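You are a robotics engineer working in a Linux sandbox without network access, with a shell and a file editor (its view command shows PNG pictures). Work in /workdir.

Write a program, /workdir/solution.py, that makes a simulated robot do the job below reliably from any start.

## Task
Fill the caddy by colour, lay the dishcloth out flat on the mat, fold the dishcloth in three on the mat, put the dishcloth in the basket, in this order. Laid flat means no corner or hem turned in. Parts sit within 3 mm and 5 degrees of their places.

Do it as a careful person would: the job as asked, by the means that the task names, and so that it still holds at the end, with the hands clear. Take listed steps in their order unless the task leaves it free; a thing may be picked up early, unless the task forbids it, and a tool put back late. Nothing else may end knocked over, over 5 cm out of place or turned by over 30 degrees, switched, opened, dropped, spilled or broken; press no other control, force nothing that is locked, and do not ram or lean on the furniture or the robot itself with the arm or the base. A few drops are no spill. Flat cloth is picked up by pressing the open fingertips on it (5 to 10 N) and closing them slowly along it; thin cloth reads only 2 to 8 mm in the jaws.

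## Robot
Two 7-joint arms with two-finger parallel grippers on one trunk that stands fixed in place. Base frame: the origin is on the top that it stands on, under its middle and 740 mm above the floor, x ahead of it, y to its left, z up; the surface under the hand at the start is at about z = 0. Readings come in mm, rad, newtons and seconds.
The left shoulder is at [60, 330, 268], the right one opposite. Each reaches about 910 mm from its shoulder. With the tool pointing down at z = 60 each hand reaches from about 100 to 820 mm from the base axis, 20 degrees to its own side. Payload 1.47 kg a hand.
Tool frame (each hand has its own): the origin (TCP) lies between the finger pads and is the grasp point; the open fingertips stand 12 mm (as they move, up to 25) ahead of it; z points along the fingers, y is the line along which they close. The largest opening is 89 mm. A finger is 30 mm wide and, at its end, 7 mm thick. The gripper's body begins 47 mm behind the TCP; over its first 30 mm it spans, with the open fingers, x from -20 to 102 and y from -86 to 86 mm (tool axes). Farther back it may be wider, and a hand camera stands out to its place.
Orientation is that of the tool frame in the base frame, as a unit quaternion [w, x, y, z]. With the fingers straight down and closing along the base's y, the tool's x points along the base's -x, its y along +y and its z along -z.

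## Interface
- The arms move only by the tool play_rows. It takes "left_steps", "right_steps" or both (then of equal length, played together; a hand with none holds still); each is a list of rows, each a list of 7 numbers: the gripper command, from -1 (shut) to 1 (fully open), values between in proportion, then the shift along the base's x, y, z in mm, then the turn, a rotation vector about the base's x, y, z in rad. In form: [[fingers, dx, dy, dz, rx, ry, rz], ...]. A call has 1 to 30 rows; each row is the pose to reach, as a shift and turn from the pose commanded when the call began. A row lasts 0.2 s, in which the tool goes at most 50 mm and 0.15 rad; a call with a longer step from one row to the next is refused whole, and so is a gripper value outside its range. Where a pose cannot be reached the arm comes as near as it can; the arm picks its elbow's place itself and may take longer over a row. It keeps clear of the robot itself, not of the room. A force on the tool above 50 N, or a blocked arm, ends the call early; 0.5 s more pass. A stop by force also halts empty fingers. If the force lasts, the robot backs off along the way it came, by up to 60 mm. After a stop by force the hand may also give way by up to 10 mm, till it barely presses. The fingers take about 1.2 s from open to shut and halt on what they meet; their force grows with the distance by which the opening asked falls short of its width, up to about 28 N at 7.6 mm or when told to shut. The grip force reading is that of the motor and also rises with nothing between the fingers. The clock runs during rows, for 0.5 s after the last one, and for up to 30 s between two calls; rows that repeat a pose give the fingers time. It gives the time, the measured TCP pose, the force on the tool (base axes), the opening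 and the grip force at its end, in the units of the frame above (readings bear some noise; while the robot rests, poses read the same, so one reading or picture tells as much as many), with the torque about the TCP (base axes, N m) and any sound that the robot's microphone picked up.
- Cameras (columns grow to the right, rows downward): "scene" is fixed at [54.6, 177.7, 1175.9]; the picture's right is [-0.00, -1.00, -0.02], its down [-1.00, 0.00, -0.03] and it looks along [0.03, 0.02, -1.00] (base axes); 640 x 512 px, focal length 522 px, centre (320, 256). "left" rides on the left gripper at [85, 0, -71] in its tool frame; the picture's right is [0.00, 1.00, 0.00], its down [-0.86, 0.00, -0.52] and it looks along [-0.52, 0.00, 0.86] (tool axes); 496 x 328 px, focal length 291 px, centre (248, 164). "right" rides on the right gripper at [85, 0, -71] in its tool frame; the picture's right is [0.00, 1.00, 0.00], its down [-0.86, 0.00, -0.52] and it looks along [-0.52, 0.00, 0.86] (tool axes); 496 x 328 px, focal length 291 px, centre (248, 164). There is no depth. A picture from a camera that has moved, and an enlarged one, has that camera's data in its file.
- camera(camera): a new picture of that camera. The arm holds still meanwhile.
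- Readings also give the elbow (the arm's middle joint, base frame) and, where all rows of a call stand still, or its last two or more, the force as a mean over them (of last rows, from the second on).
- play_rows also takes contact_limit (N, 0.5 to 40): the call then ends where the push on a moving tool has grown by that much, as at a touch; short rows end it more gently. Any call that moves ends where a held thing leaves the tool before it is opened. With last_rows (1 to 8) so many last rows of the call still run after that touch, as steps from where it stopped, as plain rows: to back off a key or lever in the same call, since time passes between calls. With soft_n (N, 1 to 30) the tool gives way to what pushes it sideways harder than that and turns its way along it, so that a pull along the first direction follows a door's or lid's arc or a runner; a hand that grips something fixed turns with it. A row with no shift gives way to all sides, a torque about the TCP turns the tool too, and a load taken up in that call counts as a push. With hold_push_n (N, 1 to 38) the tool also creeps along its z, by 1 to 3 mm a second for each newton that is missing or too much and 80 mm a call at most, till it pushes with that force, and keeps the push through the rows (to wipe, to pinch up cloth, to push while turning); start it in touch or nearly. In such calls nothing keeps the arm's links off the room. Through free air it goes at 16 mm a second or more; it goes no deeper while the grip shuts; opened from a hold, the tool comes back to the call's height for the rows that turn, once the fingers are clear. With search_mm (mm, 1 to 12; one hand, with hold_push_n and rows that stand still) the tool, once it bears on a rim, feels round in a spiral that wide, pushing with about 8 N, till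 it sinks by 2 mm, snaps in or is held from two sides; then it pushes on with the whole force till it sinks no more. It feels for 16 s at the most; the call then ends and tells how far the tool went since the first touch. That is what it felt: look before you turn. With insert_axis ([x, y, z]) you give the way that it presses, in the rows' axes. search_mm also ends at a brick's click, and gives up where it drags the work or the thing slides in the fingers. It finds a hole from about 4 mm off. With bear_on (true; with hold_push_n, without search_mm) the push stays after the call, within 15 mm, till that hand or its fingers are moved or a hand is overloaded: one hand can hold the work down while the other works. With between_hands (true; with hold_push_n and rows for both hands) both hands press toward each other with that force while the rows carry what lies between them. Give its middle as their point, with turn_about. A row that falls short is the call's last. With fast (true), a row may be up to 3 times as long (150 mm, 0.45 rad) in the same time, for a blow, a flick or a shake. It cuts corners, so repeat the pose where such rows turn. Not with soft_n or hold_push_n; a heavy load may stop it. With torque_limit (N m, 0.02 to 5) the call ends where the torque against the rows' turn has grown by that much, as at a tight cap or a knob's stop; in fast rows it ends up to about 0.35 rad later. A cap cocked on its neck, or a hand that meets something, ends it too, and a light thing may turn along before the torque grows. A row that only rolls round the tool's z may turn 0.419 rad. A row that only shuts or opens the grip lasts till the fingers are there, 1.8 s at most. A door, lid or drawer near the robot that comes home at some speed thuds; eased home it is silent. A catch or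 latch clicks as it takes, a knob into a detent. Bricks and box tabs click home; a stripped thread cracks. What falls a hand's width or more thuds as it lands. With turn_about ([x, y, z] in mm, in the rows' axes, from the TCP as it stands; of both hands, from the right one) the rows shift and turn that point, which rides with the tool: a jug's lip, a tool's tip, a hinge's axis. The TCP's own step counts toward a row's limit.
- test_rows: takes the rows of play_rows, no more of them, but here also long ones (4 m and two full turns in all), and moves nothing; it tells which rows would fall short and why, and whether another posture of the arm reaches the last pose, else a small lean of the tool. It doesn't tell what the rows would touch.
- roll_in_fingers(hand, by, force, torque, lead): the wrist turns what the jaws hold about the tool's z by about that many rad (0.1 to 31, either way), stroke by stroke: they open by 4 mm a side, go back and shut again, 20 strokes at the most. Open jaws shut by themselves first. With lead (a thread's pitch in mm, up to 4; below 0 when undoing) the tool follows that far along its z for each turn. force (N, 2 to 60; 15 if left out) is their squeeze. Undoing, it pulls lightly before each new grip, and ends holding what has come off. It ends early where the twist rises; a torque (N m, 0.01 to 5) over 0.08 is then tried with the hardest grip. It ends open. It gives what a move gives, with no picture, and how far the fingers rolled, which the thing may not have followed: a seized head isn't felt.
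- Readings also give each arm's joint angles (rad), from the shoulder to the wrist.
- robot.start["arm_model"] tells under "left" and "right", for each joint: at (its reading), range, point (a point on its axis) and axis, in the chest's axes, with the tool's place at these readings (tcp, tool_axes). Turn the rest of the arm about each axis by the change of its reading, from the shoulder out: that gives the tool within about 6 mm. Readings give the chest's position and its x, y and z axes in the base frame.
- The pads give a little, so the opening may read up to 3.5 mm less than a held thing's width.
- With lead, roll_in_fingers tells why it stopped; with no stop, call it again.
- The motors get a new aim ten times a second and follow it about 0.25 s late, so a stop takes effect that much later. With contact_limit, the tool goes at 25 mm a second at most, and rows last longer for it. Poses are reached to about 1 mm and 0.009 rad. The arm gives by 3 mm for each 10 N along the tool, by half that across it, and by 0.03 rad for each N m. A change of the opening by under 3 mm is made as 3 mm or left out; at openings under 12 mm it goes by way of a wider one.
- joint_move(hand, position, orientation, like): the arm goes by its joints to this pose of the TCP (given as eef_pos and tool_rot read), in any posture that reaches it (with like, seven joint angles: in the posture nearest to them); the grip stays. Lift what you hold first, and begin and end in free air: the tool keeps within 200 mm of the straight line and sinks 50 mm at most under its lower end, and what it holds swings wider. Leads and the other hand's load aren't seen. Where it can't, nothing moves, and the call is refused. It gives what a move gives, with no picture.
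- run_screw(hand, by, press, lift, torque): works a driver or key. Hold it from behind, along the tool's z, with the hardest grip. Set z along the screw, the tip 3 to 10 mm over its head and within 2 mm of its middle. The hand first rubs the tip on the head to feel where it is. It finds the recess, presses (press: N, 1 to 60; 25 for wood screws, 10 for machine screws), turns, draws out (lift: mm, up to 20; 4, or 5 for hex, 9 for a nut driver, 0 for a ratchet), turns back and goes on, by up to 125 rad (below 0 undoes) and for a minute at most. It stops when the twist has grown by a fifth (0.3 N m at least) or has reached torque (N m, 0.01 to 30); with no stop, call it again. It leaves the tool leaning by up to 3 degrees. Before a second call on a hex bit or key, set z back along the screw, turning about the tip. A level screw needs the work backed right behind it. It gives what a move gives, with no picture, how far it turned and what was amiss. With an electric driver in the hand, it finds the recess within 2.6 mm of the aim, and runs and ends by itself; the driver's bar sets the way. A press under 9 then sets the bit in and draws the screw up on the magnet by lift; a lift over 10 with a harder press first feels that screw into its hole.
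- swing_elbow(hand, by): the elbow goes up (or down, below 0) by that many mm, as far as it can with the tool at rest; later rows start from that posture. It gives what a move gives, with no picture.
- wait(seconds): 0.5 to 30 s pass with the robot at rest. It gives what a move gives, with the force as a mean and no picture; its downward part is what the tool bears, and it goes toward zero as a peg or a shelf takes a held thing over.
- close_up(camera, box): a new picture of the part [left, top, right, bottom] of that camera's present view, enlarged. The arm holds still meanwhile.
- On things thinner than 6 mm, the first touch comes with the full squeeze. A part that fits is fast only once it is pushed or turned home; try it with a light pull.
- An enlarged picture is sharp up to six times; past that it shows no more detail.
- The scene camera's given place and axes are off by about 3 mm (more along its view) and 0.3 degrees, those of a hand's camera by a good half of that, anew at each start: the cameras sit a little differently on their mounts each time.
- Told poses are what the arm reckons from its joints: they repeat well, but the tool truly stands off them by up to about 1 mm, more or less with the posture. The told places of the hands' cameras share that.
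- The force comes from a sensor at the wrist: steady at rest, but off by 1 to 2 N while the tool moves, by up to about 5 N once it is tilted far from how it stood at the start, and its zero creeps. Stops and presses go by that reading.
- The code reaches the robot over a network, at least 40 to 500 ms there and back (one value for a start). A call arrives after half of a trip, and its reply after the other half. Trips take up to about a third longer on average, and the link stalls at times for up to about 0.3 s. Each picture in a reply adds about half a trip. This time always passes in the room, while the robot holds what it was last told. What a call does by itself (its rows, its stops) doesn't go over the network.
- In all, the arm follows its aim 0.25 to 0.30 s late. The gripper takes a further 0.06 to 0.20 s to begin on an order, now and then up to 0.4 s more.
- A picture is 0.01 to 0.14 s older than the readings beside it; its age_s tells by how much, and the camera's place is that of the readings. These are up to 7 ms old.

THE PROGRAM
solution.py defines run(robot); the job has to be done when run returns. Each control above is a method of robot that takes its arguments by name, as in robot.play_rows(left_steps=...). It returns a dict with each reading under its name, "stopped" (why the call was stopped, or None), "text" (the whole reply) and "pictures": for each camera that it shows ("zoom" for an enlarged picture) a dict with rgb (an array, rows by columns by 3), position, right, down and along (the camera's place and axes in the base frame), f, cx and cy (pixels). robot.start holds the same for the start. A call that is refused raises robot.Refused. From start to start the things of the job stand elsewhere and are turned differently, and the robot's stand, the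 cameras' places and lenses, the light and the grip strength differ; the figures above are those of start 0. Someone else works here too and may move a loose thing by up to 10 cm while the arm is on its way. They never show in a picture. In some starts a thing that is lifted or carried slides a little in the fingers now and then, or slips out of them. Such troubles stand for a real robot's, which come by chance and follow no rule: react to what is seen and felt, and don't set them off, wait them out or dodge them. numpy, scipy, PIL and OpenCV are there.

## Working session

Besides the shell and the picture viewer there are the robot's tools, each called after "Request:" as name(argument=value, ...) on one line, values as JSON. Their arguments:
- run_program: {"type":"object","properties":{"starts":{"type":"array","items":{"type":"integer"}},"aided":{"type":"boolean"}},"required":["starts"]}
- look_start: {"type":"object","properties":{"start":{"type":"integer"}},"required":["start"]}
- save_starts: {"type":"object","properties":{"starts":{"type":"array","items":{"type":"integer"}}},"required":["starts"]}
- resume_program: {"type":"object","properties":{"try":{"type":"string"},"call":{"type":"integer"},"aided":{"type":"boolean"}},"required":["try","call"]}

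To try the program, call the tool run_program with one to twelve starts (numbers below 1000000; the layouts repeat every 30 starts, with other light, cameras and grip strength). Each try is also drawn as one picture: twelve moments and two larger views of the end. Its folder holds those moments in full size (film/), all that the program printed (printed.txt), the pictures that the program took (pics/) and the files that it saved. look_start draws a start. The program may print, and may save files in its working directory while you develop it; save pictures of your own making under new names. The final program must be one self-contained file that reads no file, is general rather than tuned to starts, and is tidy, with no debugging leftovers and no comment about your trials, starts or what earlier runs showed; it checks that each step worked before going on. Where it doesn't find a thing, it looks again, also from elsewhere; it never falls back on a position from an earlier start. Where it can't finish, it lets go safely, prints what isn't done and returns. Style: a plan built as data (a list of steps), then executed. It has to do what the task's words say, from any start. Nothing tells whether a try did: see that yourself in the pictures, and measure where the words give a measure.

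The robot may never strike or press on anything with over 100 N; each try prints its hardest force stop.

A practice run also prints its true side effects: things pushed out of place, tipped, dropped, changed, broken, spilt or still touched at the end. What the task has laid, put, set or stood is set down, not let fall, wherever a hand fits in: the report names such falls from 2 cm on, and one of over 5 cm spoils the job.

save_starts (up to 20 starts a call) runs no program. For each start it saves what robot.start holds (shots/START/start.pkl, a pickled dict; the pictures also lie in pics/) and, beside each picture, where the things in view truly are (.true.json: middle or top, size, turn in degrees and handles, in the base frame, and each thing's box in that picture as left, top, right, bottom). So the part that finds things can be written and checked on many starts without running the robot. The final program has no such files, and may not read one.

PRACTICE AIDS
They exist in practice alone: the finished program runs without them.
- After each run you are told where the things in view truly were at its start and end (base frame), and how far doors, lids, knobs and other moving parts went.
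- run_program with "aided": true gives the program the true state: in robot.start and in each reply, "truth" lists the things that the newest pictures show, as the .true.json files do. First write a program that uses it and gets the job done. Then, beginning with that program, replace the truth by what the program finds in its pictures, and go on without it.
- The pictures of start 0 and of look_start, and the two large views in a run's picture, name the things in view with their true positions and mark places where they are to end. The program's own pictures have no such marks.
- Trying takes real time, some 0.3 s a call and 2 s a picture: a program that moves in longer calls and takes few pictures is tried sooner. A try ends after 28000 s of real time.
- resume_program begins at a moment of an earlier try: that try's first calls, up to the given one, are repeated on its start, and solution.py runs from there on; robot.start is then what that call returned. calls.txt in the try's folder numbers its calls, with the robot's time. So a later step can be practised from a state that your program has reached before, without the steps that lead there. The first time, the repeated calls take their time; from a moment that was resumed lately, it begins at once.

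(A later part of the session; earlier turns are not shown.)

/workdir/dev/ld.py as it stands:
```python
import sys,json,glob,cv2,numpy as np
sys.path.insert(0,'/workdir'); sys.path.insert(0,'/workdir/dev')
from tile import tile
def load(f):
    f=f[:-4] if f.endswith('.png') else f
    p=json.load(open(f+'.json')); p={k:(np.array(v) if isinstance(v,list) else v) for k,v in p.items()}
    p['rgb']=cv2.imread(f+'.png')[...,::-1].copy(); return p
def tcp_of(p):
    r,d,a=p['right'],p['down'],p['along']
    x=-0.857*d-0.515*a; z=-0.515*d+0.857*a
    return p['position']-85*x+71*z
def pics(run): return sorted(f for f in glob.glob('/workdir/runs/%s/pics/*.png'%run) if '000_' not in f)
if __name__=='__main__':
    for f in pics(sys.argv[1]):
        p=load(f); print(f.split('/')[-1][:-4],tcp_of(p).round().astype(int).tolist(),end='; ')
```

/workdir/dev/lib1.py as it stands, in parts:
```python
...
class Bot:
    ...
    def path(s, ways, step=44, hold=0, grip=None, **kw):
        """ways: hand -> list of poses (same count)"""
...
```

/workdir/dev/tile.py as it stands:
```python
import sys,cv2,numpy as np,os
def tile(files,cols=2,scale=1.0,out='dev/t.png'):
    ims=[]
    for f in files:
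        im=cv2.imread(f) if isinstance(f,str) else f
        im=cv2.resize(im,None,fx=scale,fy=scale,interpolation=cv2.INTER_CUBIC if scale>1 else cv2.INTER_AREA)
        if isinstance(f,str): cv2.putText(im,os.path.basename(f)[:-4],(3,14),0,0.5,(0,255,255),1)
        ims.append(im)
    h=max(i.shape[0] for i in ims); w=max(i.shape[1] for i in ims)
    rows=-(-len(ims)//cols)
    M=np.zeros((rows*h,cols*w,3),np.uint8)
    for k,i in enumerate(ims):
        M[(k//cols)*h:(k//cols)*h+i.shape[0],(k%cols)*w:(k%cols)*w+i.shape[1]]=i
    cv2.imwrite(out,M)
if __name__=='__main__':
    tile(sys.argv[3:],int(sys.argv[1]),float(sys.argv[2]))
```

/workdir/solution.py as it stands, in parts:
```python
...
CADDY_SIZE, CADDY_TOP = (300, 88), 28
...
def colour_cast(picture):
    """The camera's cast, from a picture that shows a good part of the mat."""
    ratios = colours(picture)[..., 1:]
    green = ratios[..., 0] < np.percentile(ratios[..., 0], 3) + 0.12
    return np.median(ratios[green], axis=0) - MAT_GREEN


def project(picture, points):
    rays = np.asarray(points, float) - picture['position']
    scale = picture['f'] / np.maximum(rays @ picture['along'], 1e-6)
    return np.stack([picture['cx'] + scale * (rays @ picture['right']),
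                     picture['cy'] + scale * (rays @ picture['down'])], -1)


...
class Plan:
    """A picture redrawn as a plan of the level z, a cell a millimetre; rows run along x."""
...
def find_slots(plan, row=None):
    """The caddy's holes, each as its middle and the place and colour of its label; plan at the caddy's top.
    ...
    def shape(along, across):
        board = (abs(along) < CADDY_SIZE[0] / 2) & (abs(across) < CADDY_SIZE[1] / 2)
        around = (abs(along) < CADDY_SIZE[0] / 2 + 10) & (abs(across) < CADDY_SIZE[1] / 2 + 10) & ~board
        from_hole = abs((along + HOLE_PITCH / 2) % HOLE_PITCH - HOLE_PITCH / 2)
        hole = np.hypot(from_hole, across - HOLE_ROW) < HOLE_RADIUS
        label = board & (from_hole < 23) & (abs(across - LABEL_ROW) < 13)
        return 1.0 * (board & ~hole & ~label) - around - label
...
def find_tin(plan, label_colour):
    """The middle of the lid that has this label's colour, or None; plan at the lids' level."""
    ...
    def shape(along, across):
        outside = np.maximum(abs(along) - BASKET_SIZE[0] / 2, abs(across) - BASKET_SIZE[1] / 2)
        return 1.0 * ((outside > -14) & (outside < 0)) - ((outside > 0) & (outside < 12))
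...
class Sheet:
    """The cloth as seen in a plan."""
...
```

Request:
run_program(starts=[107,108,109,110,111,112,113,114,115,116,117,118])

```text
start 107: the program ran to its end; ended at 409 s after 217 calls; force stops 0; side effects: none; picture: runs/074_start107/film.png
truly, at the start (base frame, mm): mint tin middle [223.0, -127.0, 36.0], turned 136.0 degrees; assam tin middle [439.0, -125.0, 36.0], turned 48.0 degrees; rooibos tin middle [127.0, -134.0, 36.0], turned 152.0 degrees; camomile tin middle [363.0, -122.0, 36.0], turned 68.0 degrees; jasmine tin middle [296.0, -131.0, 36.0], turned 100.0 degrees; dishcloth middle [311.0, 601.0, 23.0], its own corners [[181.0, 525.0, 9.0], [428.0, 546.0, 13.0], [441.0, 679.0, 9.0], [188.0, 673.0, 9.0]], 32% lying open; mat top [280.0, 180.0, 3.0], turned 90.0 degrees; cloth basket top [284.0, 604.0, 8.0], turned 88.0 degrees; basket middle [284.0, 604.0, 21.0], turned 88.0 degrees; tea caddy middle [295.0, -225.0, 14.0], turned 90.0 degrees
truly, at the end (base frame, mm): mint tin middle [411.0, -237.0, 42.0], turned 137.0 degrees; assam tin middle [353.0, -237.0, 42.0], turned 49.0 degrees; rooibos tin middle [295.0, -237.0, 42.0], turned 153.0 degrees; camomile tin middle [237.0, -237.0, 42.0], turned 68.0 degrees; jasmine tin middle [179.0, -237.0, 42.0], turned 101.0 degrees; dishcloth middle [273.0, 594.0, 13.0], its own corners [[426.0, 635.0, 9.0], [417.0, 536.0, 9.0], [126.0, 515.0, 16.0], [149.0, 663.0, 9.0]], 37% lying open; mat top [280.0, 180.0, 3.0], turned 90.0 degrees; cloth basket top [285.0, 601.0, 8.0], turned 88.0 degrees; tea caddy middle [295.0, -225.0, 14.0], turned 90.0 degrees; basket middle [285.0, 601.0, 21.0], turned 88.0 degrees
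Done: find the mat
Done: fill the caddy by colour
Done: lay the dishcloth out flat
Done: fold the dishcloth in three
Done: put the dishcloth in the basket

start 108: the program ran to its end; ended at 413 s after 218 calls; force stops 0; side effects: none; picture: runs/074_start108/film.png
truly, at the start (base frame, mm): mint tin middle [222.0, -127.0, 36.0], turned 122.0 degrees; assam tin middle [447.0, -129.0, 36.0], turned 49.0 degrees; rooibos tin middle [122.0, -130.0, 36.0], turned 164.0 degrees; camomile tin middle [367.0, -133.0, 36.0], turned 73.0 degrees; jasmine tin middle [300.0, -124.0, 36.0], turned 96.0 degrees; dishcloth middle [274.0, 580.0, 23.0], its own corners [[144.0, 505.0, 9.0], [391.0, 526.0, 13.0], [404.0, 659.0, 9.0], [152.0, 653.0, 9.0]], 32% lying open; mat top [280.0, 180.0, 3.0], turned 90.0 degrees; cloth basket top [248.0, 584.0, 8.0], turned 88.0 degrees; basket middle [248.0, 584.0, 21.0], turned 88.0 degrees; tea caddy middle [295.0, -225.0, 14.0], turned 90.0 degrees
truly, at the end (base frame, mm): mint tin middle [412.0, -237.0, 42.0], turned 123.0 degrees; assam tin middle [353.0, -237.0, 42.0], turned 49.0 degrees; rooibos tin middle [295.0, -237.0, 42.0], turned 164.0 degrees; camomile tin middle [236.0, -237.0, 42.0], turned 74.0 degrees; jasmine tin middle [179.0, -237.0, 42.0], turned 97.0 degrees; dishcloth middle [243.0, 576.0, 14.0], its own corners [[400.0, 632.0, 9.0], [384.0, 512.0, 9.0], [92.0, 498.0, 15.0], [118.0, 645.0, 29.0]], 37% lying open; mat top [280.0, 180.0, 3.0], turned 90.0 degrees; cloth basket top [248.0, 583.0, 8.0], turned 88.0 degrees; tea caddy middle [295.0, -225.0, 14.0], turned 90.0 degrees; basket middle [248.0, 583.0, 21.0], turned 88.0 degrees
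Done: find the mat
Done: fill the caddy by colour
Done: lay the dishcloth out flat
Done: fold the dishcloth in three
Done: put the dishcloth in the basket

start 109: the program ran to its end; ended at 478 s after 261 calls; force stops 0; side effects: none; picture: runs/074_start109/film.png
truly, at the start (base frame, mm): mint tin middle [222.0, -125.0, 36.0], turned 125.0 degrees; assam tin middle [438.0, -137.0, 36.0], turned 52.0 degrees; rooibos tin middle [124.0, -126.0, 36.0], turned 127.0 degrees; camomile tin middle [366.0, -114.0, 36.0], turned 73.0 degrees; jasmine tin middle [301.0, -135.0, 36.0], turned 87.0 degrees; dishcloth middle [213.0, 562.0, 23.0], its own corners [[92.0, 472.0, 9.0], [336.0, 520.0, 13.0], [333.0, 654.0, 9.0], [83.0, 620.0, 9.0]], 33% lying open; cloth basket top [186.0, 562.0, 8.0], turned 94.0 degrees; tea caddy middle [295.0, -225.0, 14.0], turned 90.0 degrees; basket middle [186.0, 562.0, 21.0], turned 94.0 degrees
truly, at the end (base frame, mm): mint tin middle [411.0, -237.0, 42.0], turned 126.0 degrees; assam tin middle [352.0, -237.0, 42.0], turned 52.0 degrees; rooibos tin middle [294.0, -238.0, 42.0], turned 127.0 degrees; camomile tin middle [236.0, -237.0, 42.0], turned 73.0 degrees; jasmine tin middle [178.0, -236.0, 42.0], turned 82.0 degrees; dishcloth middle [190.0, 554.0, 15.0], its own corners [[325.0, 657.0, 30.0], [338.0, 521.0, 9.0], [79.0, 474.0, 11.0], [47.0, 597.0, 27.0]], 34% lying open; mat top [280.0, 180.0, 3.0], turned 90.0 degrees; cloth basket top [186.0, 562.0, 8.0], turned 95.0 degrees; tea caddy middle [295.0, -225.0, 14.0], turned 90.0 degrees; basket middle [186.0, 562.0, 21.0], turned 95.0 degrees
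Done: find the mat
Setback: a tin slid in the fingers
Setback: a tin slid in the fingers
Done: fill the caddy by colour
Done: lay the dishcloth out flat
Done: fold the dishcloth in three
Done: put the dishcloth in the basket

start 110: the program ran to its end; ended at 457 s after 218 calls; force stops 0; side effects: none; picture: runs/074_start110/film.png
truly, at the start (base frame, mm): mint tin middle [222.0, -133.0, 36.0], turned 127.0 degrees; assam tin middle [435.0, -125.0, 36.0], turned 50.0 degrees; rooibos tin middle [90.0, -127.0, 36.0], turned 176.0 degrees; camomile tin middle [363.0, -133.0, 36.0], turned 86.0 degrees; jasmine tin middle [294.0, -112.0, 36.0], turned 103.0 degrees; dishcloth middle [264.0, 590.0, 23.0], its own corners [[157.0, 485.0, 9.0], [391.0, 566.0, 13.0], [371.0, 698.0, 9.0], [128.0, 630.0, 9.0]], 32% lying open; mat top [280.0, 180.0, 3.0], turned 90.0 degrees; cloth basket top [238.0, 587.0, 8.0], turned 102.0 degrees; basket middle [238.0, 587.0, 21.0], turned 102.0 degrees; tea caddy middle [295.0, -225.0, 14.0], turned 90.0 degrees
truly, at the end (base frame, mm): mint tin middle [412.0, -238.0, 42.0], turned 127.0 degrees; assam tin middle [353.0, -237.0, 42.0], turned 50.0 degrees; rooibos tin middle [295.0, -237.0, 42.0], turned 177.0 degrees; camomile tin middle [236.0, -236.0, 42.0], turned 86.0 degrees; jasmine tin middle [178.0, -237.0, 42.0], turned 104.0 degrees; dishcloth middle [238.0, 585.0, 14.0], its own corners [[373.0, 680.0, 27.0], [388.0, 549.0, 9.0], [124.0, 495.0, 11.0], [98.0, 609.0, 32.0]], 35% lying open; mat top [280.0, 180.0, 3.0], turned 90.0 degrees; cloth basket top [238.0, 587.0, 8.0], turned 102.0 degrees; tea caddy middle [295.0, -225.0, 14.0], turned 90.0 degrees; basket middle [238.0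, 587.0, 21.0], turned 102.0 degrees
Done: find the mat
Done: fill the caddy by colour
Done: lay the dishcloth out flat
Done: fold the dishcloth in three
Done: put the dishcloth in the basket

start 111: the program ran to its end; ended at 444 s after 238 calls; force stops 0; side effects: none; picture: runs/074_start111/film.png
truly, at the start (base frame, mm): mint tin middle [222.0, -125.0, 36.0], turned 125.0 degrees; assam tin middle [441.0, -137.0, 36.0], turned 47.0 degrees; rooibos tin middle [99.0, -139.0, 36.0], turned 134.0 degrees; camomile tin middle [354.0, -128.0, 36.0], turned 89.0 degrees; jasmine tin middle [286.0, -118.0, 36.0], turned 93.0 degrees; dishcloth middle [260.0, 591.0, 23.0], its own corners [[126.0, 523.0, 9.0], [374.0, 529.0, 13.0], [395.0, 661.0, 9.0], [143.0, 671.0, 9.0]], 32% lying open; mat top [280.0, 180.0, 3.0], turned 90.0 degrees; cloth basket top [234.0, 596.0, 8.0], turned 85.0 degrees; basket middle [234.0, 596.0, 21.0], turned 85.0 degrees; tea caddy middle [295.0, -225.0, 14.0], turned 90.0 degrees
truly, at the end (base frame, mm): mint tin middle [411.0, -237.0, 42.0], turned 126.0 degrees; assam tin middle [352.0, -237.0, 42.0], turned 48.0 degrees; rooibos tin middle [293.0, -237.0, 42.0], turned 135.0 degrees; camomile tin middle [236.0, -237.0, 42.0], turned 90.0 degrees; jasmine tin middle [179.0, -236.0, 42.0], turned 94.0 degrees; dishcloth middle [233.0, 595.0, 13.0], its own corners [[401.0, 661.0, 9.0], [372.0, 516.0, 9.0], [101.0, 510.0, 16.0], [114.0, 693.0, 17.0]], 41% lying open; mat top [280.0, 180.0, 3.0], turned 90.0 degrees; cloth basket top [234.0, 592.0, 8.0], turned 85.0 degrees; tea caddy middle [295.0, -225.0, 14.0], turned 90.0 degrees; basket middle [234.0, 592.0, 21.0], turned 85.0 degrees
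Done: find the mat
Done: fill the caddy by colour
Done: lay the dishcloth out flat
Done: fold the dishcloth in three
Done: put the dishcloth in the basket

start 112: the program ran to its end; ended at 447 s after 221 calls; force stops 0; side effects: none; picture: runs/074_start112/film.png
truly, at the start (base frame, mm): mint tin middle [222.0, -125.0, 36.0], turned 125.0 degrees; assam tin middle [449.0, -129.0, 36.0], turned 51.0 degrees; rooibos tin middle [121.0, -127.0, 36.0], turned 143.0 degrees; camomile tin middle [360.0, -139.0, 36.0], turned 87.0 degrees; jasmine tin middle [291.0, -117.0, 36.0], turned 96.0 degrees; dishcloth middle [188.0, 595.0, 23.0], its own corners [[55.0, 526.0, 9.0], [303.0, 535.0, 13.0], [322.0, 667.0, 9.0], [70.0, 674.0, 9.0]], 32% lying open; cloth basket top [162.0, 600.0, 8.0], turned 85.0 degrees; tea caddy middle [295.0, -225.0, 14.0], turned 90.0 degrees; basket middle [162.0, 600.0, 21.0], turned 85.0 degrees
truly, at the end (base frame, mm): mint tin middle [411.0, -237.0, 42.0], turned 125.0 degrees; assam tin middle [352.0, -238.0, 42.0], turned 51.0 degrees; rooibos tin middle [295.0, -237.0, 42.0], turned 143.0 degrees; camomile tin middle [237.0, -237.0, 42.0], turned 87.0 degrees; jasmine tin middle [178.0, -237.0, 42.0], turned 102.0 degrees; dishcloth middle [162.0, 597.0, 14.0], its own corners [[317.0, 664.0, 9.0], [301.0, 537.0, 15.0], [31.0, 519.0, 14.0], [40.0, 662.0, 44.0]], 36% lying open; mat top [280.0, 180.0, 3.0], turned 90.0 degrees; cloth basket top [162.0, 600.0, 8.0], turned 85.0 degrees; tea caddy middle [295.0, -225.0, 14.0], turned 90.0 degrees; basket middle [162.0, 600.0, 21.0], turned 85.0 degrees
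Done: find the mat
Done: fill the caddy by colour
Done: lay the dishcloth out flat
Done: fold the dishcloth in three
Done: put the dishcloth in the basket

start 113: the program ran to its end; ended at 430 s after 213 calls; force stops 0; side effects: none; picture: runs/074_start113/film.png
truly, at the start (base frame, mm): mint tin middle [223.0, -122.0, 36.0], turned 137.0 degrees; assam tin middle [440.0, -132.0, 36.0], turned 51.0 degrees; rooibos tin middle [118.0, -115.0, 36.0], turned 150.0 degrees; camomile tin middle [364.0, -138.0, 36.0], turned 97.0 degrees; jasmine tin middle [293.0, -125.0, 36.0], turned 100.0 degrees; dishcloth middle [318.0, 592.0, 23.0], its own corners [[192.0, 509.0, 9.0], [438.0, 543.0, 13.0], [443.0, 677.0, 9.0], [192.0, 658.0, 9.0]], 32% lying open; mat top [280.0, 180.0, 3.0], turned 90.0 degrees; cloth basket top [291.0, 594.0, 8.0], turned 91.0 degrees; basket middle [291.0, 594.0, 21.0], turned 91.0 degrees; tea caddy middle [295.0, -225.0, 14.0], turned 90.0 degrees
truly, at the end (base frame, mm): mint tin middle [410.0, -237.0, 42.0], turned 137.0 degrees; assam tin middle [354.0, -237.0, 42.0], turned 52.0 degrees; rooibos tin middle [293.0, -237.0, 42.0], turned 151.0 degrees; camomile tin middle [236.0, -237.0, 42.0], turned 97.0 degrees; jasmine tin middle [178.0, -237.0, 42.0], turned 100.0 degrees; dishcloth middle [296.0, 604.0, 14.0], its own corners [[442.0, 679.0, 14.0], [436.0, 544.0, 10.0], [177.0, 520.0, 11.0], [162.0, 657.0, 38.0]], 33% lying open; mat top [280.0, 180.0, 3.0], turned 90.0 degrees; cloth basket top [291.0, 594.0, 8.0], turned 91.0 degrees; tea caddy middle [295.0, -225.0, 14.0], turned 90.0 degrees; basket middle [291.0, 594.0, 21.0], turned 91.0 degrees
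Done: find the mat
Done: fill the caddy by colour
Done: lay the dishcloth out flat
Done: fold the dishcloth in three
Done: put the dishcloth in the basket

start 114: the program ran to its end; ended at 481 s after 263 calls; force stops 0; side effects: none; picture: runs/074_start114/film.png
truly, at the start (base frame, mm): mint tin middle [222.0, -125.0, 36.0], turned 125.0 degrees; assam tin middle [435.0, -125.0, 36.0], turned 50.0 degrees; rooibos tin middle [132.0, -128.0, 36.0], turned 146.0 degrees; camomile tin middle [364.0, -133.0, 36.0], turned 67.0 degrees; jasmine tin middle [285.0, -136.0, 36.0], turned 92.0 degrees; dishcloth middle [213.0, 594.0, 23.0], its own corners [[68.0, 555.0, 9.0], [312.0, 511.0, 13.0], [359.0, 636.0, 9.0], [114.0, 696.0, 9.0]], 32% lying open; cloth basket top [189.0, 604.0, 8.0], turned 73.0 degrees; basket middle [189.0, 604.0, 21.0], turned 73.0 degrees; tea caddy middle [295.0, -225.0, 14.0], turned 90.0 degrees
truly, at the end (base frame, mm): dishcloth middle [198.0, 604.0, 13.0], its own corners [[353.0, 638.0, 9.0], [321.0, 499.0, 9.0], [45.0, 578.0, 9.0], [74.0, 691.0, 25.0]], 37% lying open; mat top [280.0, 180.0, 3.0], turned 90.0 degrees; cloth basket top [188.0, 604.0, 8.0], turned 73.0 degrees; tea caddy middle [295.0, -227.0, 14.0], turned 90.0 degrees; basket middle [188.0, 604.0, 21.0], turned 73.0 degrees
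Done: find the mat
Setback: a tin slid in the fingers
Setback: a tin slid in the fingers
Done: fill the caddy by colour
Done: lay the dishcloth out flat
Done: fold the dishcloth in three
Done: put the dishcloth in the basket

start 115: the program ran to its end; ended at 512 s after 226 calls; force stops 0; side effects: none; picture: runs/074_start115/film.png
truly, at the start (base frame, mm): mint tin middle [222.0, -127.0, 36.0], turned 125.0 degrees; assam tin middle [442.0, -128.0, 36.0], turned 46.0 degrees; rooibos tin middle [132.0, -128.0, 36.0], turned 144.0 degrees; camomile tin middle [357.0, -139.0, 36.0], turned 85.0 degrees; jasmine tin middle [293.0, -143.0, 36.0], turned 92.0 degrees; dishcloth middle [299.0, 586.0, 23.0], its own corners [[159.0, 531.0, 9.0], [406.0, 514.0, 13.0], [439.0, 644.0, 9.0], [189.0, 677.0, 9.0]], 32% lying open; cloth basket top [273.0, 594.0, 8.0], turned 79.0 degrees; basket middle [273.0, 594.0, 21.0], turned 79.0 degrees; tea caddy middle [295.0, -225.0, 14.0], turned 90.0 degrees
truly, at the end (base frame, mm): mint tin middle [410.0, -237.0, 42.0], turned 126.0 degrees; assam tin middle [354.0, -237.0, 42.0], turned 47.0 degrees; rooibos tin middle [294.0, -237.0, 42.0], turned 146.0 degrees; camomile tin middle [238.0, -237.0, 42.0], turned 83.0 degrees; jasmine tin middle [179.0, -237.0, 42.0], turned 93.0 degrees; dishcloth middle [267.0, 584.0, 13.0], its own corners [[420.0, 651.0, 17.0], [412.0, 512.0, 11.0], [120.0, 526.0, 9.0], [133.0, 651.0, 32.0]], 35% lying open; mat top [280.0, 180.0, 3.0], turned 90.0 degrees; cloth basket top [273.0, 593.0, 8.0], turned 79.0 degrees; tea caddy middle [295.0, -225.0, 14.0], turned 90.0 degrees; basket middle [273.0, 593.0, 21.0], turned 79.0 degrees
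Done: find the mat
Done: fill the caddy by colour
Done: lay the dishcloth out flat
Done: fold the dishcloth in three
Done: put the dishcloth in the basket

start 116: the program ran to its end; ended at 451 s after 238 calls; force stops 0; side effects: none; picture: runs/074_start116/film.png
truly, at the start (base frame, mm): mint tin middle [222.0, -125.0, 36.0], turned 125.0 degrees; assam tin middle [434.0, -124.0, 36.0], turned 44.0 degrees; rooibos tin middle [105.0, -114.0, 36.0], turned 144.0 degrees; camomile tin middle [364.0, -125.0, 36.0], turned 80.0 degrees; jasmine tin middle [290.0, -140.0, 36.0], turned 95.0 degrees; dishcloth middle [297.0, 609.0, 23.0], its own corners [[190.0, 504.0, 9.0], [424.0, 585.0, 13.0], [404.0, 717.0, 9.0], [161.0, 650.0, 9.0]], 32% lying open; mat top [280.0, 180.0, 3.0], turned 90.0 degrees; cloth basket top [271.0, 606.0, 8.0], turned 102.0 degrees; basket middle [271.0, 606.0, 21.0], turned 102.0 degrees; tea caddy middle [295.0, -225.0, 14.0], turned 90.0 degrees
truly, at the end (base frame, mm): mint tin middle [410.0, -237.0, 42.0], turned 126.0 degrees; assam tin middle [353.0, -236.0, 42.0], turned 43.0 degrees; rooibos tin middle [294.0, -237.0, 42.0], turned 149.0 degrees; camomile tin middle [237.0, -238.0, 42.0], turned 86.0 degrees; jasmine tin middle [179.0, -237.0, 42.0], turned 98.0 degrees; dishcloth middle [266.0, 602.0, 15.0], its own corners [[393.0, 701.0, 9.0], [421.0, 571.0, 10.0], [154.0, 498.0, 12.0], [125.0, 635.0, 34.0]], 35% lying open; mat top [280.0, 180.0, 3.0], turned 90.0 degrees; cloth basket top [271.0, 606.0, 8.0], turned 102.0 degrees; tea caddy middle [295.0, -225.0, 14.0], turned 90.0 degrees; basket middle [271.0, 606.0, 21.0], turned 102.0 degrees
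Done: find the mat
Setback: a tin slid in the fingers
Done: fill the caddy by colour
Done: lay the dishcloth out flat
Done: fold the dishcloth in three
Done: put the dishcloth in the basket

start 117: the program ran to its end; ended at 486 s after 248 calls; force stops 0; side effects: none; picture: runs/074_start117/film.png
truly, at the start (base frame, mm): mint tin middle [225.0, -119.0, 36.0], turned 122.0 degrees; assam tin middle [443.0, -136.0, 36.0], turned 59.0 degrees; rooibos tin middle [89.0, -116.0, 36.0], turned 133.0 degrees; camomile tin middle [359.0, -130.0, 36.0], turned 52.0 degrees; jasmine tin middle [291.0, -140.0, 36.0], turned 101.0 degrees; dishcloth middle [249.0, 570.0, 23.0], its own corners [[112.0, 506.0, 9.0], [361.0, 505.0, 13.0], [385.0, 636.0, 9.0], [133.0, 653.0, 9.0]], 33% lying open; mat top [280.0, 180.0, 3.0], turned 90.0 degrees; cloth basket top [223.0, 576.0, 8.0], turned 83.0 degrees; basket middle [223.0, 576.0, 21.0], turned 83.0 degrees; tea caddy middle [295.0, -225.0, 14.0], turned 90.0 degrees
truly, at the end (base frame, mm): mint tin middle [412.0, -239.0, 42.0], turned 122.0 degrees; assam tin middle [353.0, -238.0, 42.0], turned 59.0 degrees; rooibos tin middle [294.0, -238.0, 42.0], turned 134.0 degrees; camomile tin middle [236.0, -238.0, 42.0], turned 50.0 degrees; jasmine tin middle [179.0, -236.0, 42.0], turned 101.0 degrees; dishcloth middle [229.0, 575.0, 14.0], its own corners [[390.0, 620.0, 9.0], [353.0, 488.0, 15.0], [89.0, 517.0, 13.0], [109.0, 647.0, 35.0]], 34% lying open; mat top [280.0, 180.0, 3.0], turned 90.0 degrees; cloth basket top [223.0, 575.0, 8.0], turned 83.0 degrees; tea caddy middle [295.0, -225.0, 14.0], turned 90.0 degrees; basket middle [223.0, 575.0, 21.0], turned 83.0 degrees
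Done: find the mat
Setback: a tin slid in the fingers
Done: fill the caddy by colour
Done: lay the dishcloth out flat
Done: fold the dishcloth in three
Done: put the dishcloth in the basket

start 118: the program ran to its end; ended at 521 s after 226 calls; force stops 0; side effects: none; picture: runs/074_start118/film.png
truly, at the start (base frame, mm): mint tin middle [222.0, -125.0, 36.0], turned 125.0 degrees; assam tin middle [448.0, -121.0, 36.0], turned 58.0 degrees; rooibos tin middle [116.0, -122.0, 36.0], turned 146.0 degrees; camomile tin middle [361.0, -136.0, 36.0], turned 69.0 degrees; jasmine tin middle [293.0, -123.0, 36.0], turned 97.0 degrees; dishcloth middle [276.0, 609.0, 23.0], its own corners [[157.0, 517.0, 9.0], [399.0, 571.0, 13.0], [394.0, 704.0, 9.0], [145.0, 665.0, 9.0]], 32% lying open; mat top [280.0, 180.0, 3.0], turned 90.0 degrees; cloth basket top [249.0, 609.0, 8.0], turned 96.0 degrees; basket middle [249.0, 609.0, 21.0], turned 96.0 degrees; tea caddy middle [295.0, -225.0, 14.0], turned 90.0 degrees
truly, at the end (base frame, mm): mint tin middle [411.0, -238.0, 42.0], turned 124.0 degrees; assam tin middle [353.0, -238.0, 42.0], turned 58.0 degrees; rooibos tin middle [296.0, -237.0, 42.0], turned 146.0 degrees; camomile tin middle [237.0, -238.0, 42.0], turned 69.0 degrees; jasmine tin middle [179.0, -237.0, 42.0], turned 97.0 degrees; dishcloth middle [257.0, 605.0, 13.0], its own corners [[401.0, 679.0, 22.0], [403.0, 551.0, 9.0], [126.0, 519.0, 13.0], [128.0, 655.0, 37.0]], 35% lying open; mat top [280.0, 180.0, 3.0], turned 90.0 degrees; cloth basket top [249.0, 604.0, 8.0], turned 96.0 degrees; tea caddy middle [295.0, -225.0, 14.0], turned 90.0 degrees; basket middle [249.0, 604.0, 21.0], turned 96.0 degrees
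Done: find the mat
Done: fill the caddy by colour
Done: lay the dishcloth out flat
Done: fold the dishcloth in three
Done: put the dishcloth in the basket
```

```bash
cd /workdir; python3 dev/verify.py 074; cmp solution.py runs/074_start118/solution.py && echo "same build"
```

```text
074_start107 passes 2 flat (0.987, [293, 297, 304, 411, 416, 420, 654]) fold (0.345, [304, 309, 311, 136, 140, 149, 785])
074_start108 passes 2 flat (0.986, [290, 299, 303, 410, 415, 421, 720]) fold (0.357, [298, 311, 315, 138, 145, 151, 692])
074_start109 passes 2 flat (0.977, [290, 297, 301, 411, 413, 420, 698]) fold (0.358, [299, 307, 311, 137, 150, 156, 821])
074_start110 passes 2 flat (0.952, [286, 292, 301, 402, 412, 420, 682]) fold (0.352, [296, 307, 313, 139, 147, 150, 618])
074_start111 passes 2 flat (0.972, [288, 294, 302, 409, 415, 419, 682]) fold (0.374, [301, 311, 317, 140, 154, 159, 687])
074_start112 passes 2 flat (0.988, [292, 298, 302, 411, 415, 421, 695]) fold (0.37, [305, 314, 318, 145, 149, 152, 672])
074_start113 passes 2 flat (0.982, [292, 297, 303, 409, 413, 420, 678]) fold (0.356, [301, 311, 314, 136, 146, 149, 741])
074_start114 passes 2 flat (0.975, [288, 297, 301, 409, 414, 418, 654]) fold (0.36, [300, 305, 310, 144, 148, 155, 642])
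074_start115 passes 2 flat (0.984, [288, 296, 304, 412, 417, 423, 618]) fold (0.348, [308, 312, 314, 137, 142, 149, 668])
074_start116 passes 2 flat (0.981, [291, 297, 301, 410, 413, 420, 700]) fold (0.35, [296, 307, 311, 140, 145, 150, 800])
074_start117 passes 2 flat (0.954, [280, 289, 300, 406, 412, 418, 615]) fold (0.345, [297, 304, 305, 138, 144, 151, 658])
074_start118 passes 2 flat (0.983, [291, 297, 303, 409, 415, 420, 679]) fold (0.354, [306, 312, 315, 137, 144, 150, 862])
same build
```

View /workdir/dev/v0.png

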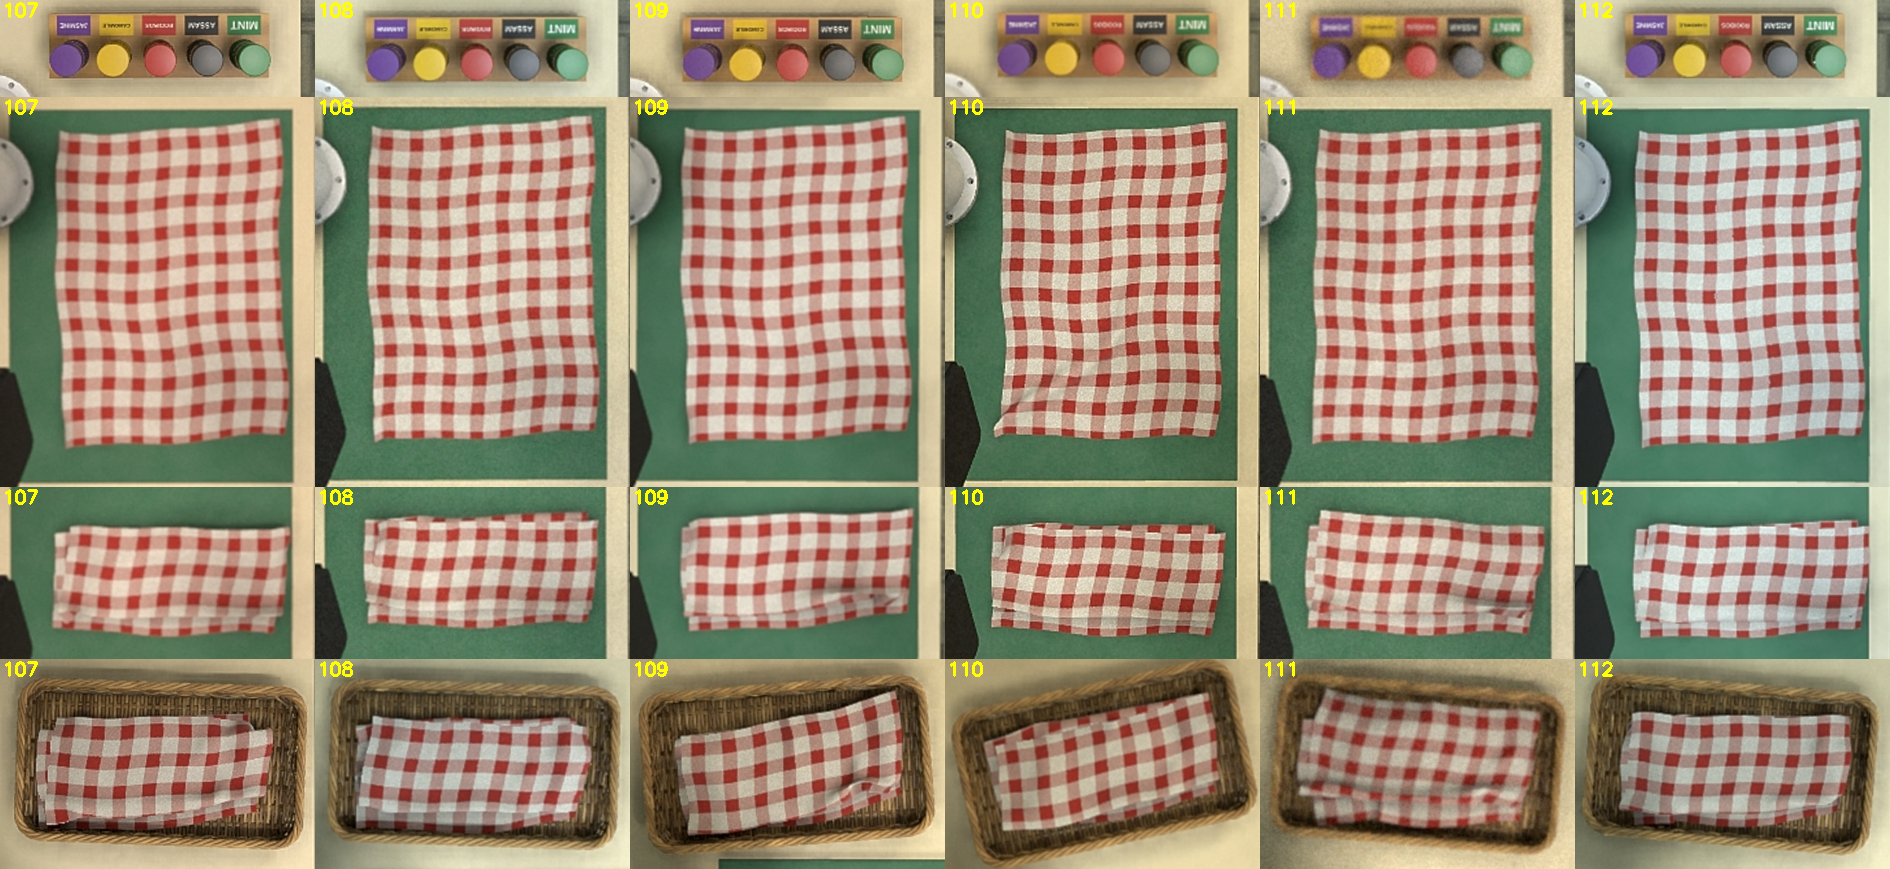

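View /workdir/dev/v1.png

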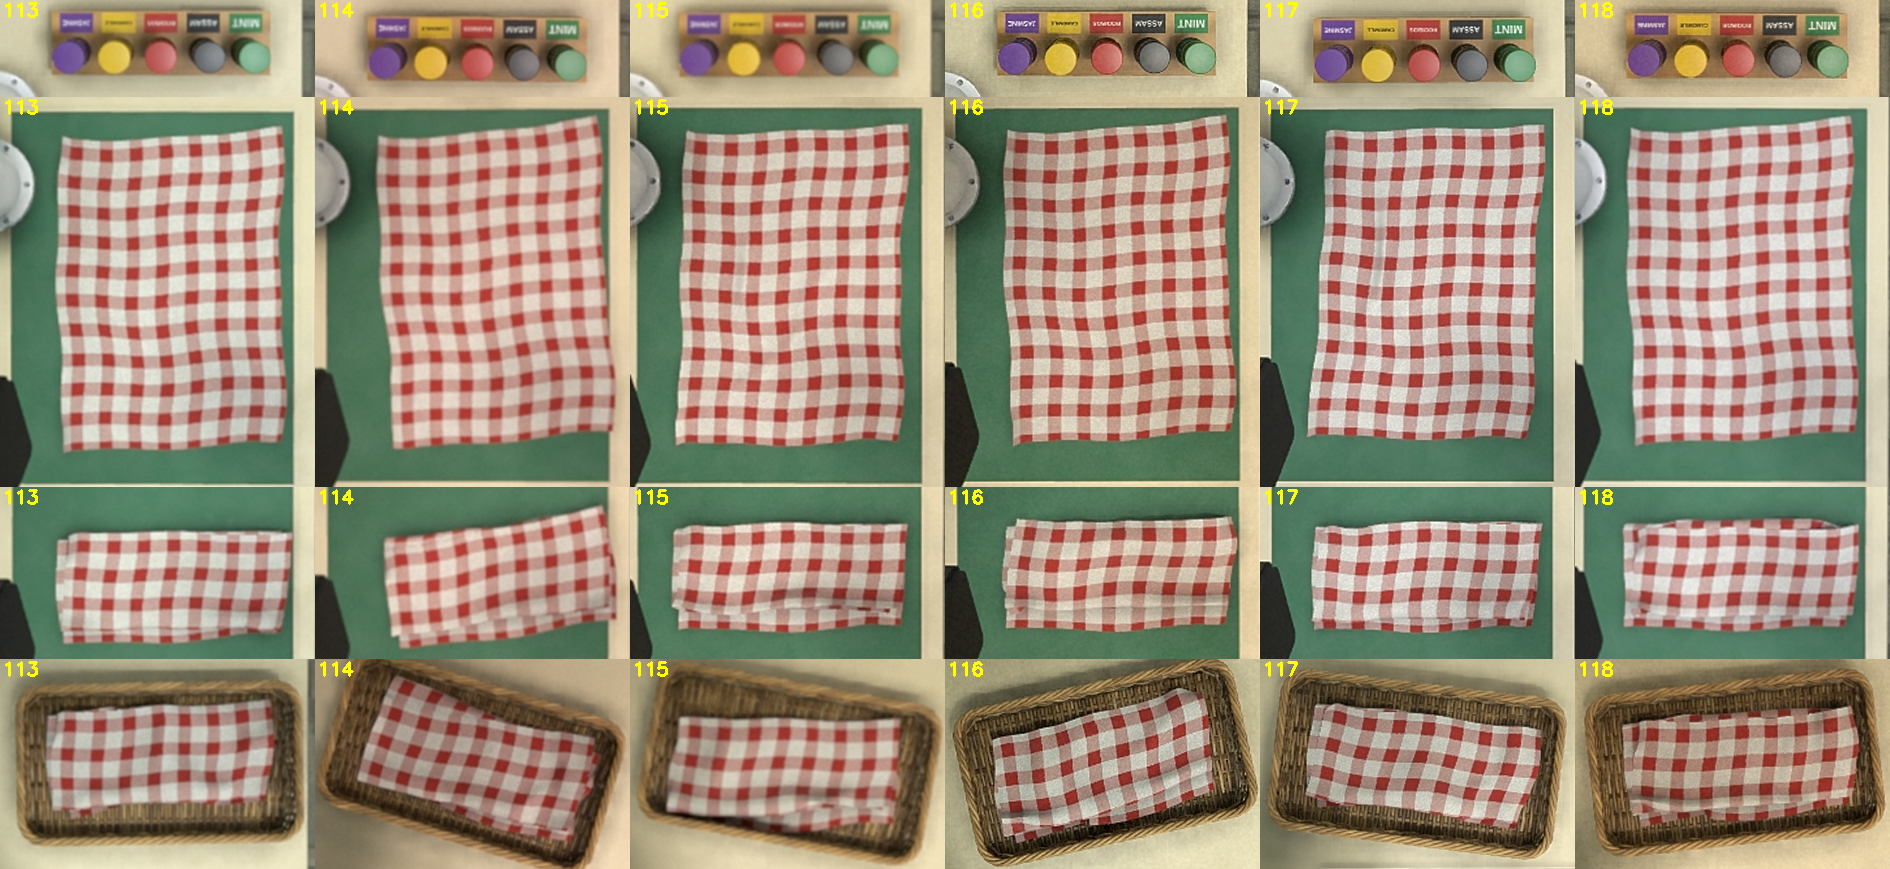

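View /workdir/runs/074_start114/film.png

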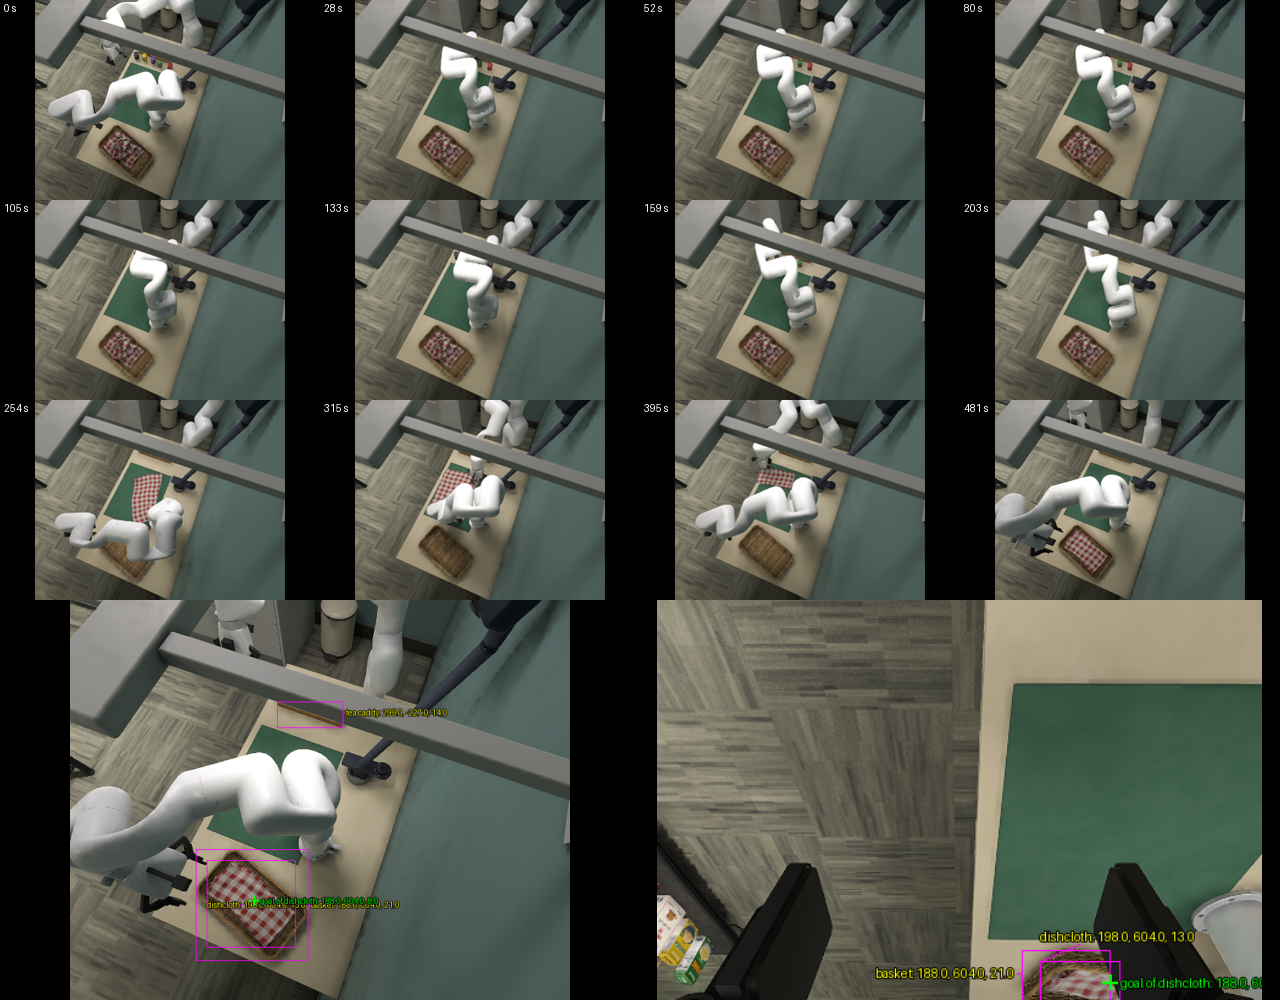

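```bash
cd /workdir; cat > dev/closer.py <<'P'
import sys; sys.path.insert(0,'/workdir/dev')
from ld import *
from solution import *
def plan(p,x0,x1,y0,y1,z,s):
    xy=np.array([x0,y0])+np.indices((int((x1-x0)*s),int((y1-y0)*s))).transpose(1,2,0)/s
    px=project(p,np.dstack([xy,np.full(xy.shape[:2],z)])).astype(np.float32)-0.5
    return cv2.remap(p['rgb'][...,::-1].copy(),px,None,cv2.INTER_CUBIC)[:,::-1].transpose(1,0,2).copy()
ims=[]
fs=pics('074_start110'); flat=None
for f in fs:
    p=load(f); t=tcp_of(p)
    if 'right' in f and t[2]>400 and Sheet(Plan(p,colour_cast(p),(300,180),(280,380),5)).area>0.9: flat=p
ims.append(plan(flat,120,320,-50,150,5,3))
p=load([f for f in pics('074_start111') if 'left' in f][-1]); ims.append(cv2.resize(plan(p,34,434,392,792,15,1.5),(600,600)))
cv2.imwrite('dev/closer.png',np.hstack(ims))
# tins of 114 in the last caddy survey, against the caddy's holes in the same picture
for r in ('074_start114','074_start113'):
    cad=[load(f) for f in pics(r) if 'left' in f and tcp_of(load(f))[2]>400 and tcp_of(load(f))[1]<0][-1]
    c=colour_cast(cad); tops,lids=(Plan(cad,c,(230,-130),(290,290),z) for z in (CADDY_TOP,78))
    print(r,[(find_tin(lids,col)-h).round(1).tolist() for h,l,col in find_slots(tops,np.array([1.,0]))] , [find_tin(lids,col).round(1).tolist() for h,l,col in find_slots(tops,np.array([1.,0]))])
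P
python3 dev/closer.py; ls runs/074_start114/film
```

```text
074_start114 [[1.1, 0.5], [-0.6, 0.7], [-1.1, -0.5], [-1.4, -1.5], [-1.6, -1.2]] [[181.0, -238.5], [237.2, -238.8], [294.8, -240.5], [352.5, -242.0], [410.2, -242.2]]
074_start113 [[1.4, -0.5], [-0.6, -0.0], [-1.4, -0.0], [0.9, -0.5], [-1.4, 0.3]] [[179.2, -231.5], [235.2, -231.5], [292.5, -232.0], [352.8, -233.0], [408.5, -232.8]]
00_0s.png
01_28s.png
02_52s.png
03_80s.png
04_105s.png
05_133s.png
06_159s.png
07_203s.png
08_254s.png
09_315s.png
10_395s.png
11_481s.png
```

View /workdir/dev/closer.png

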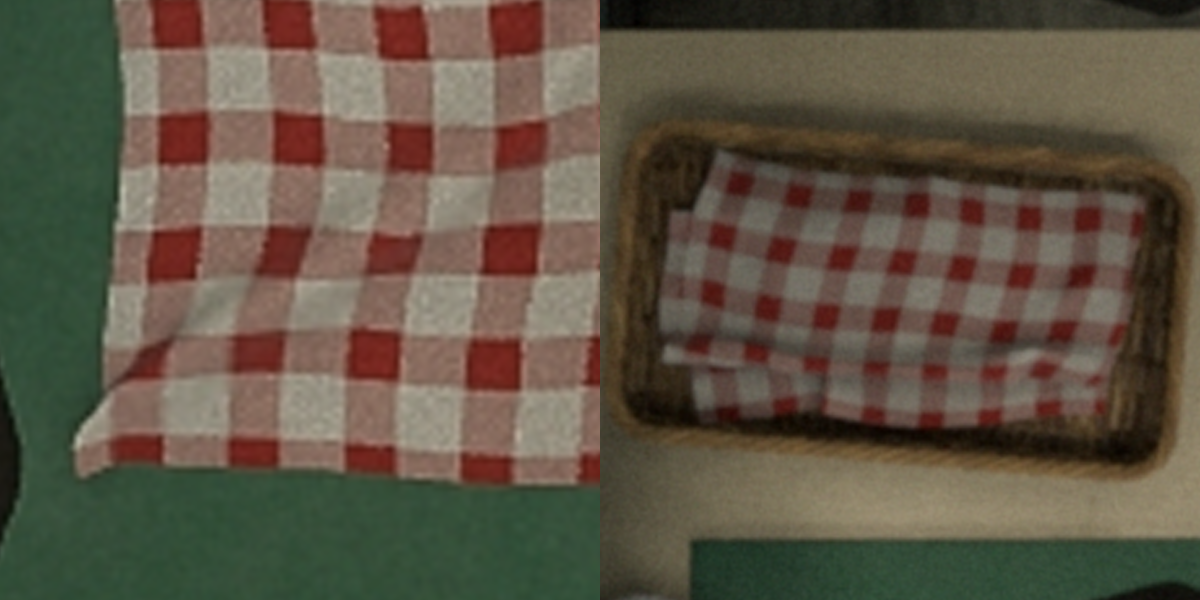

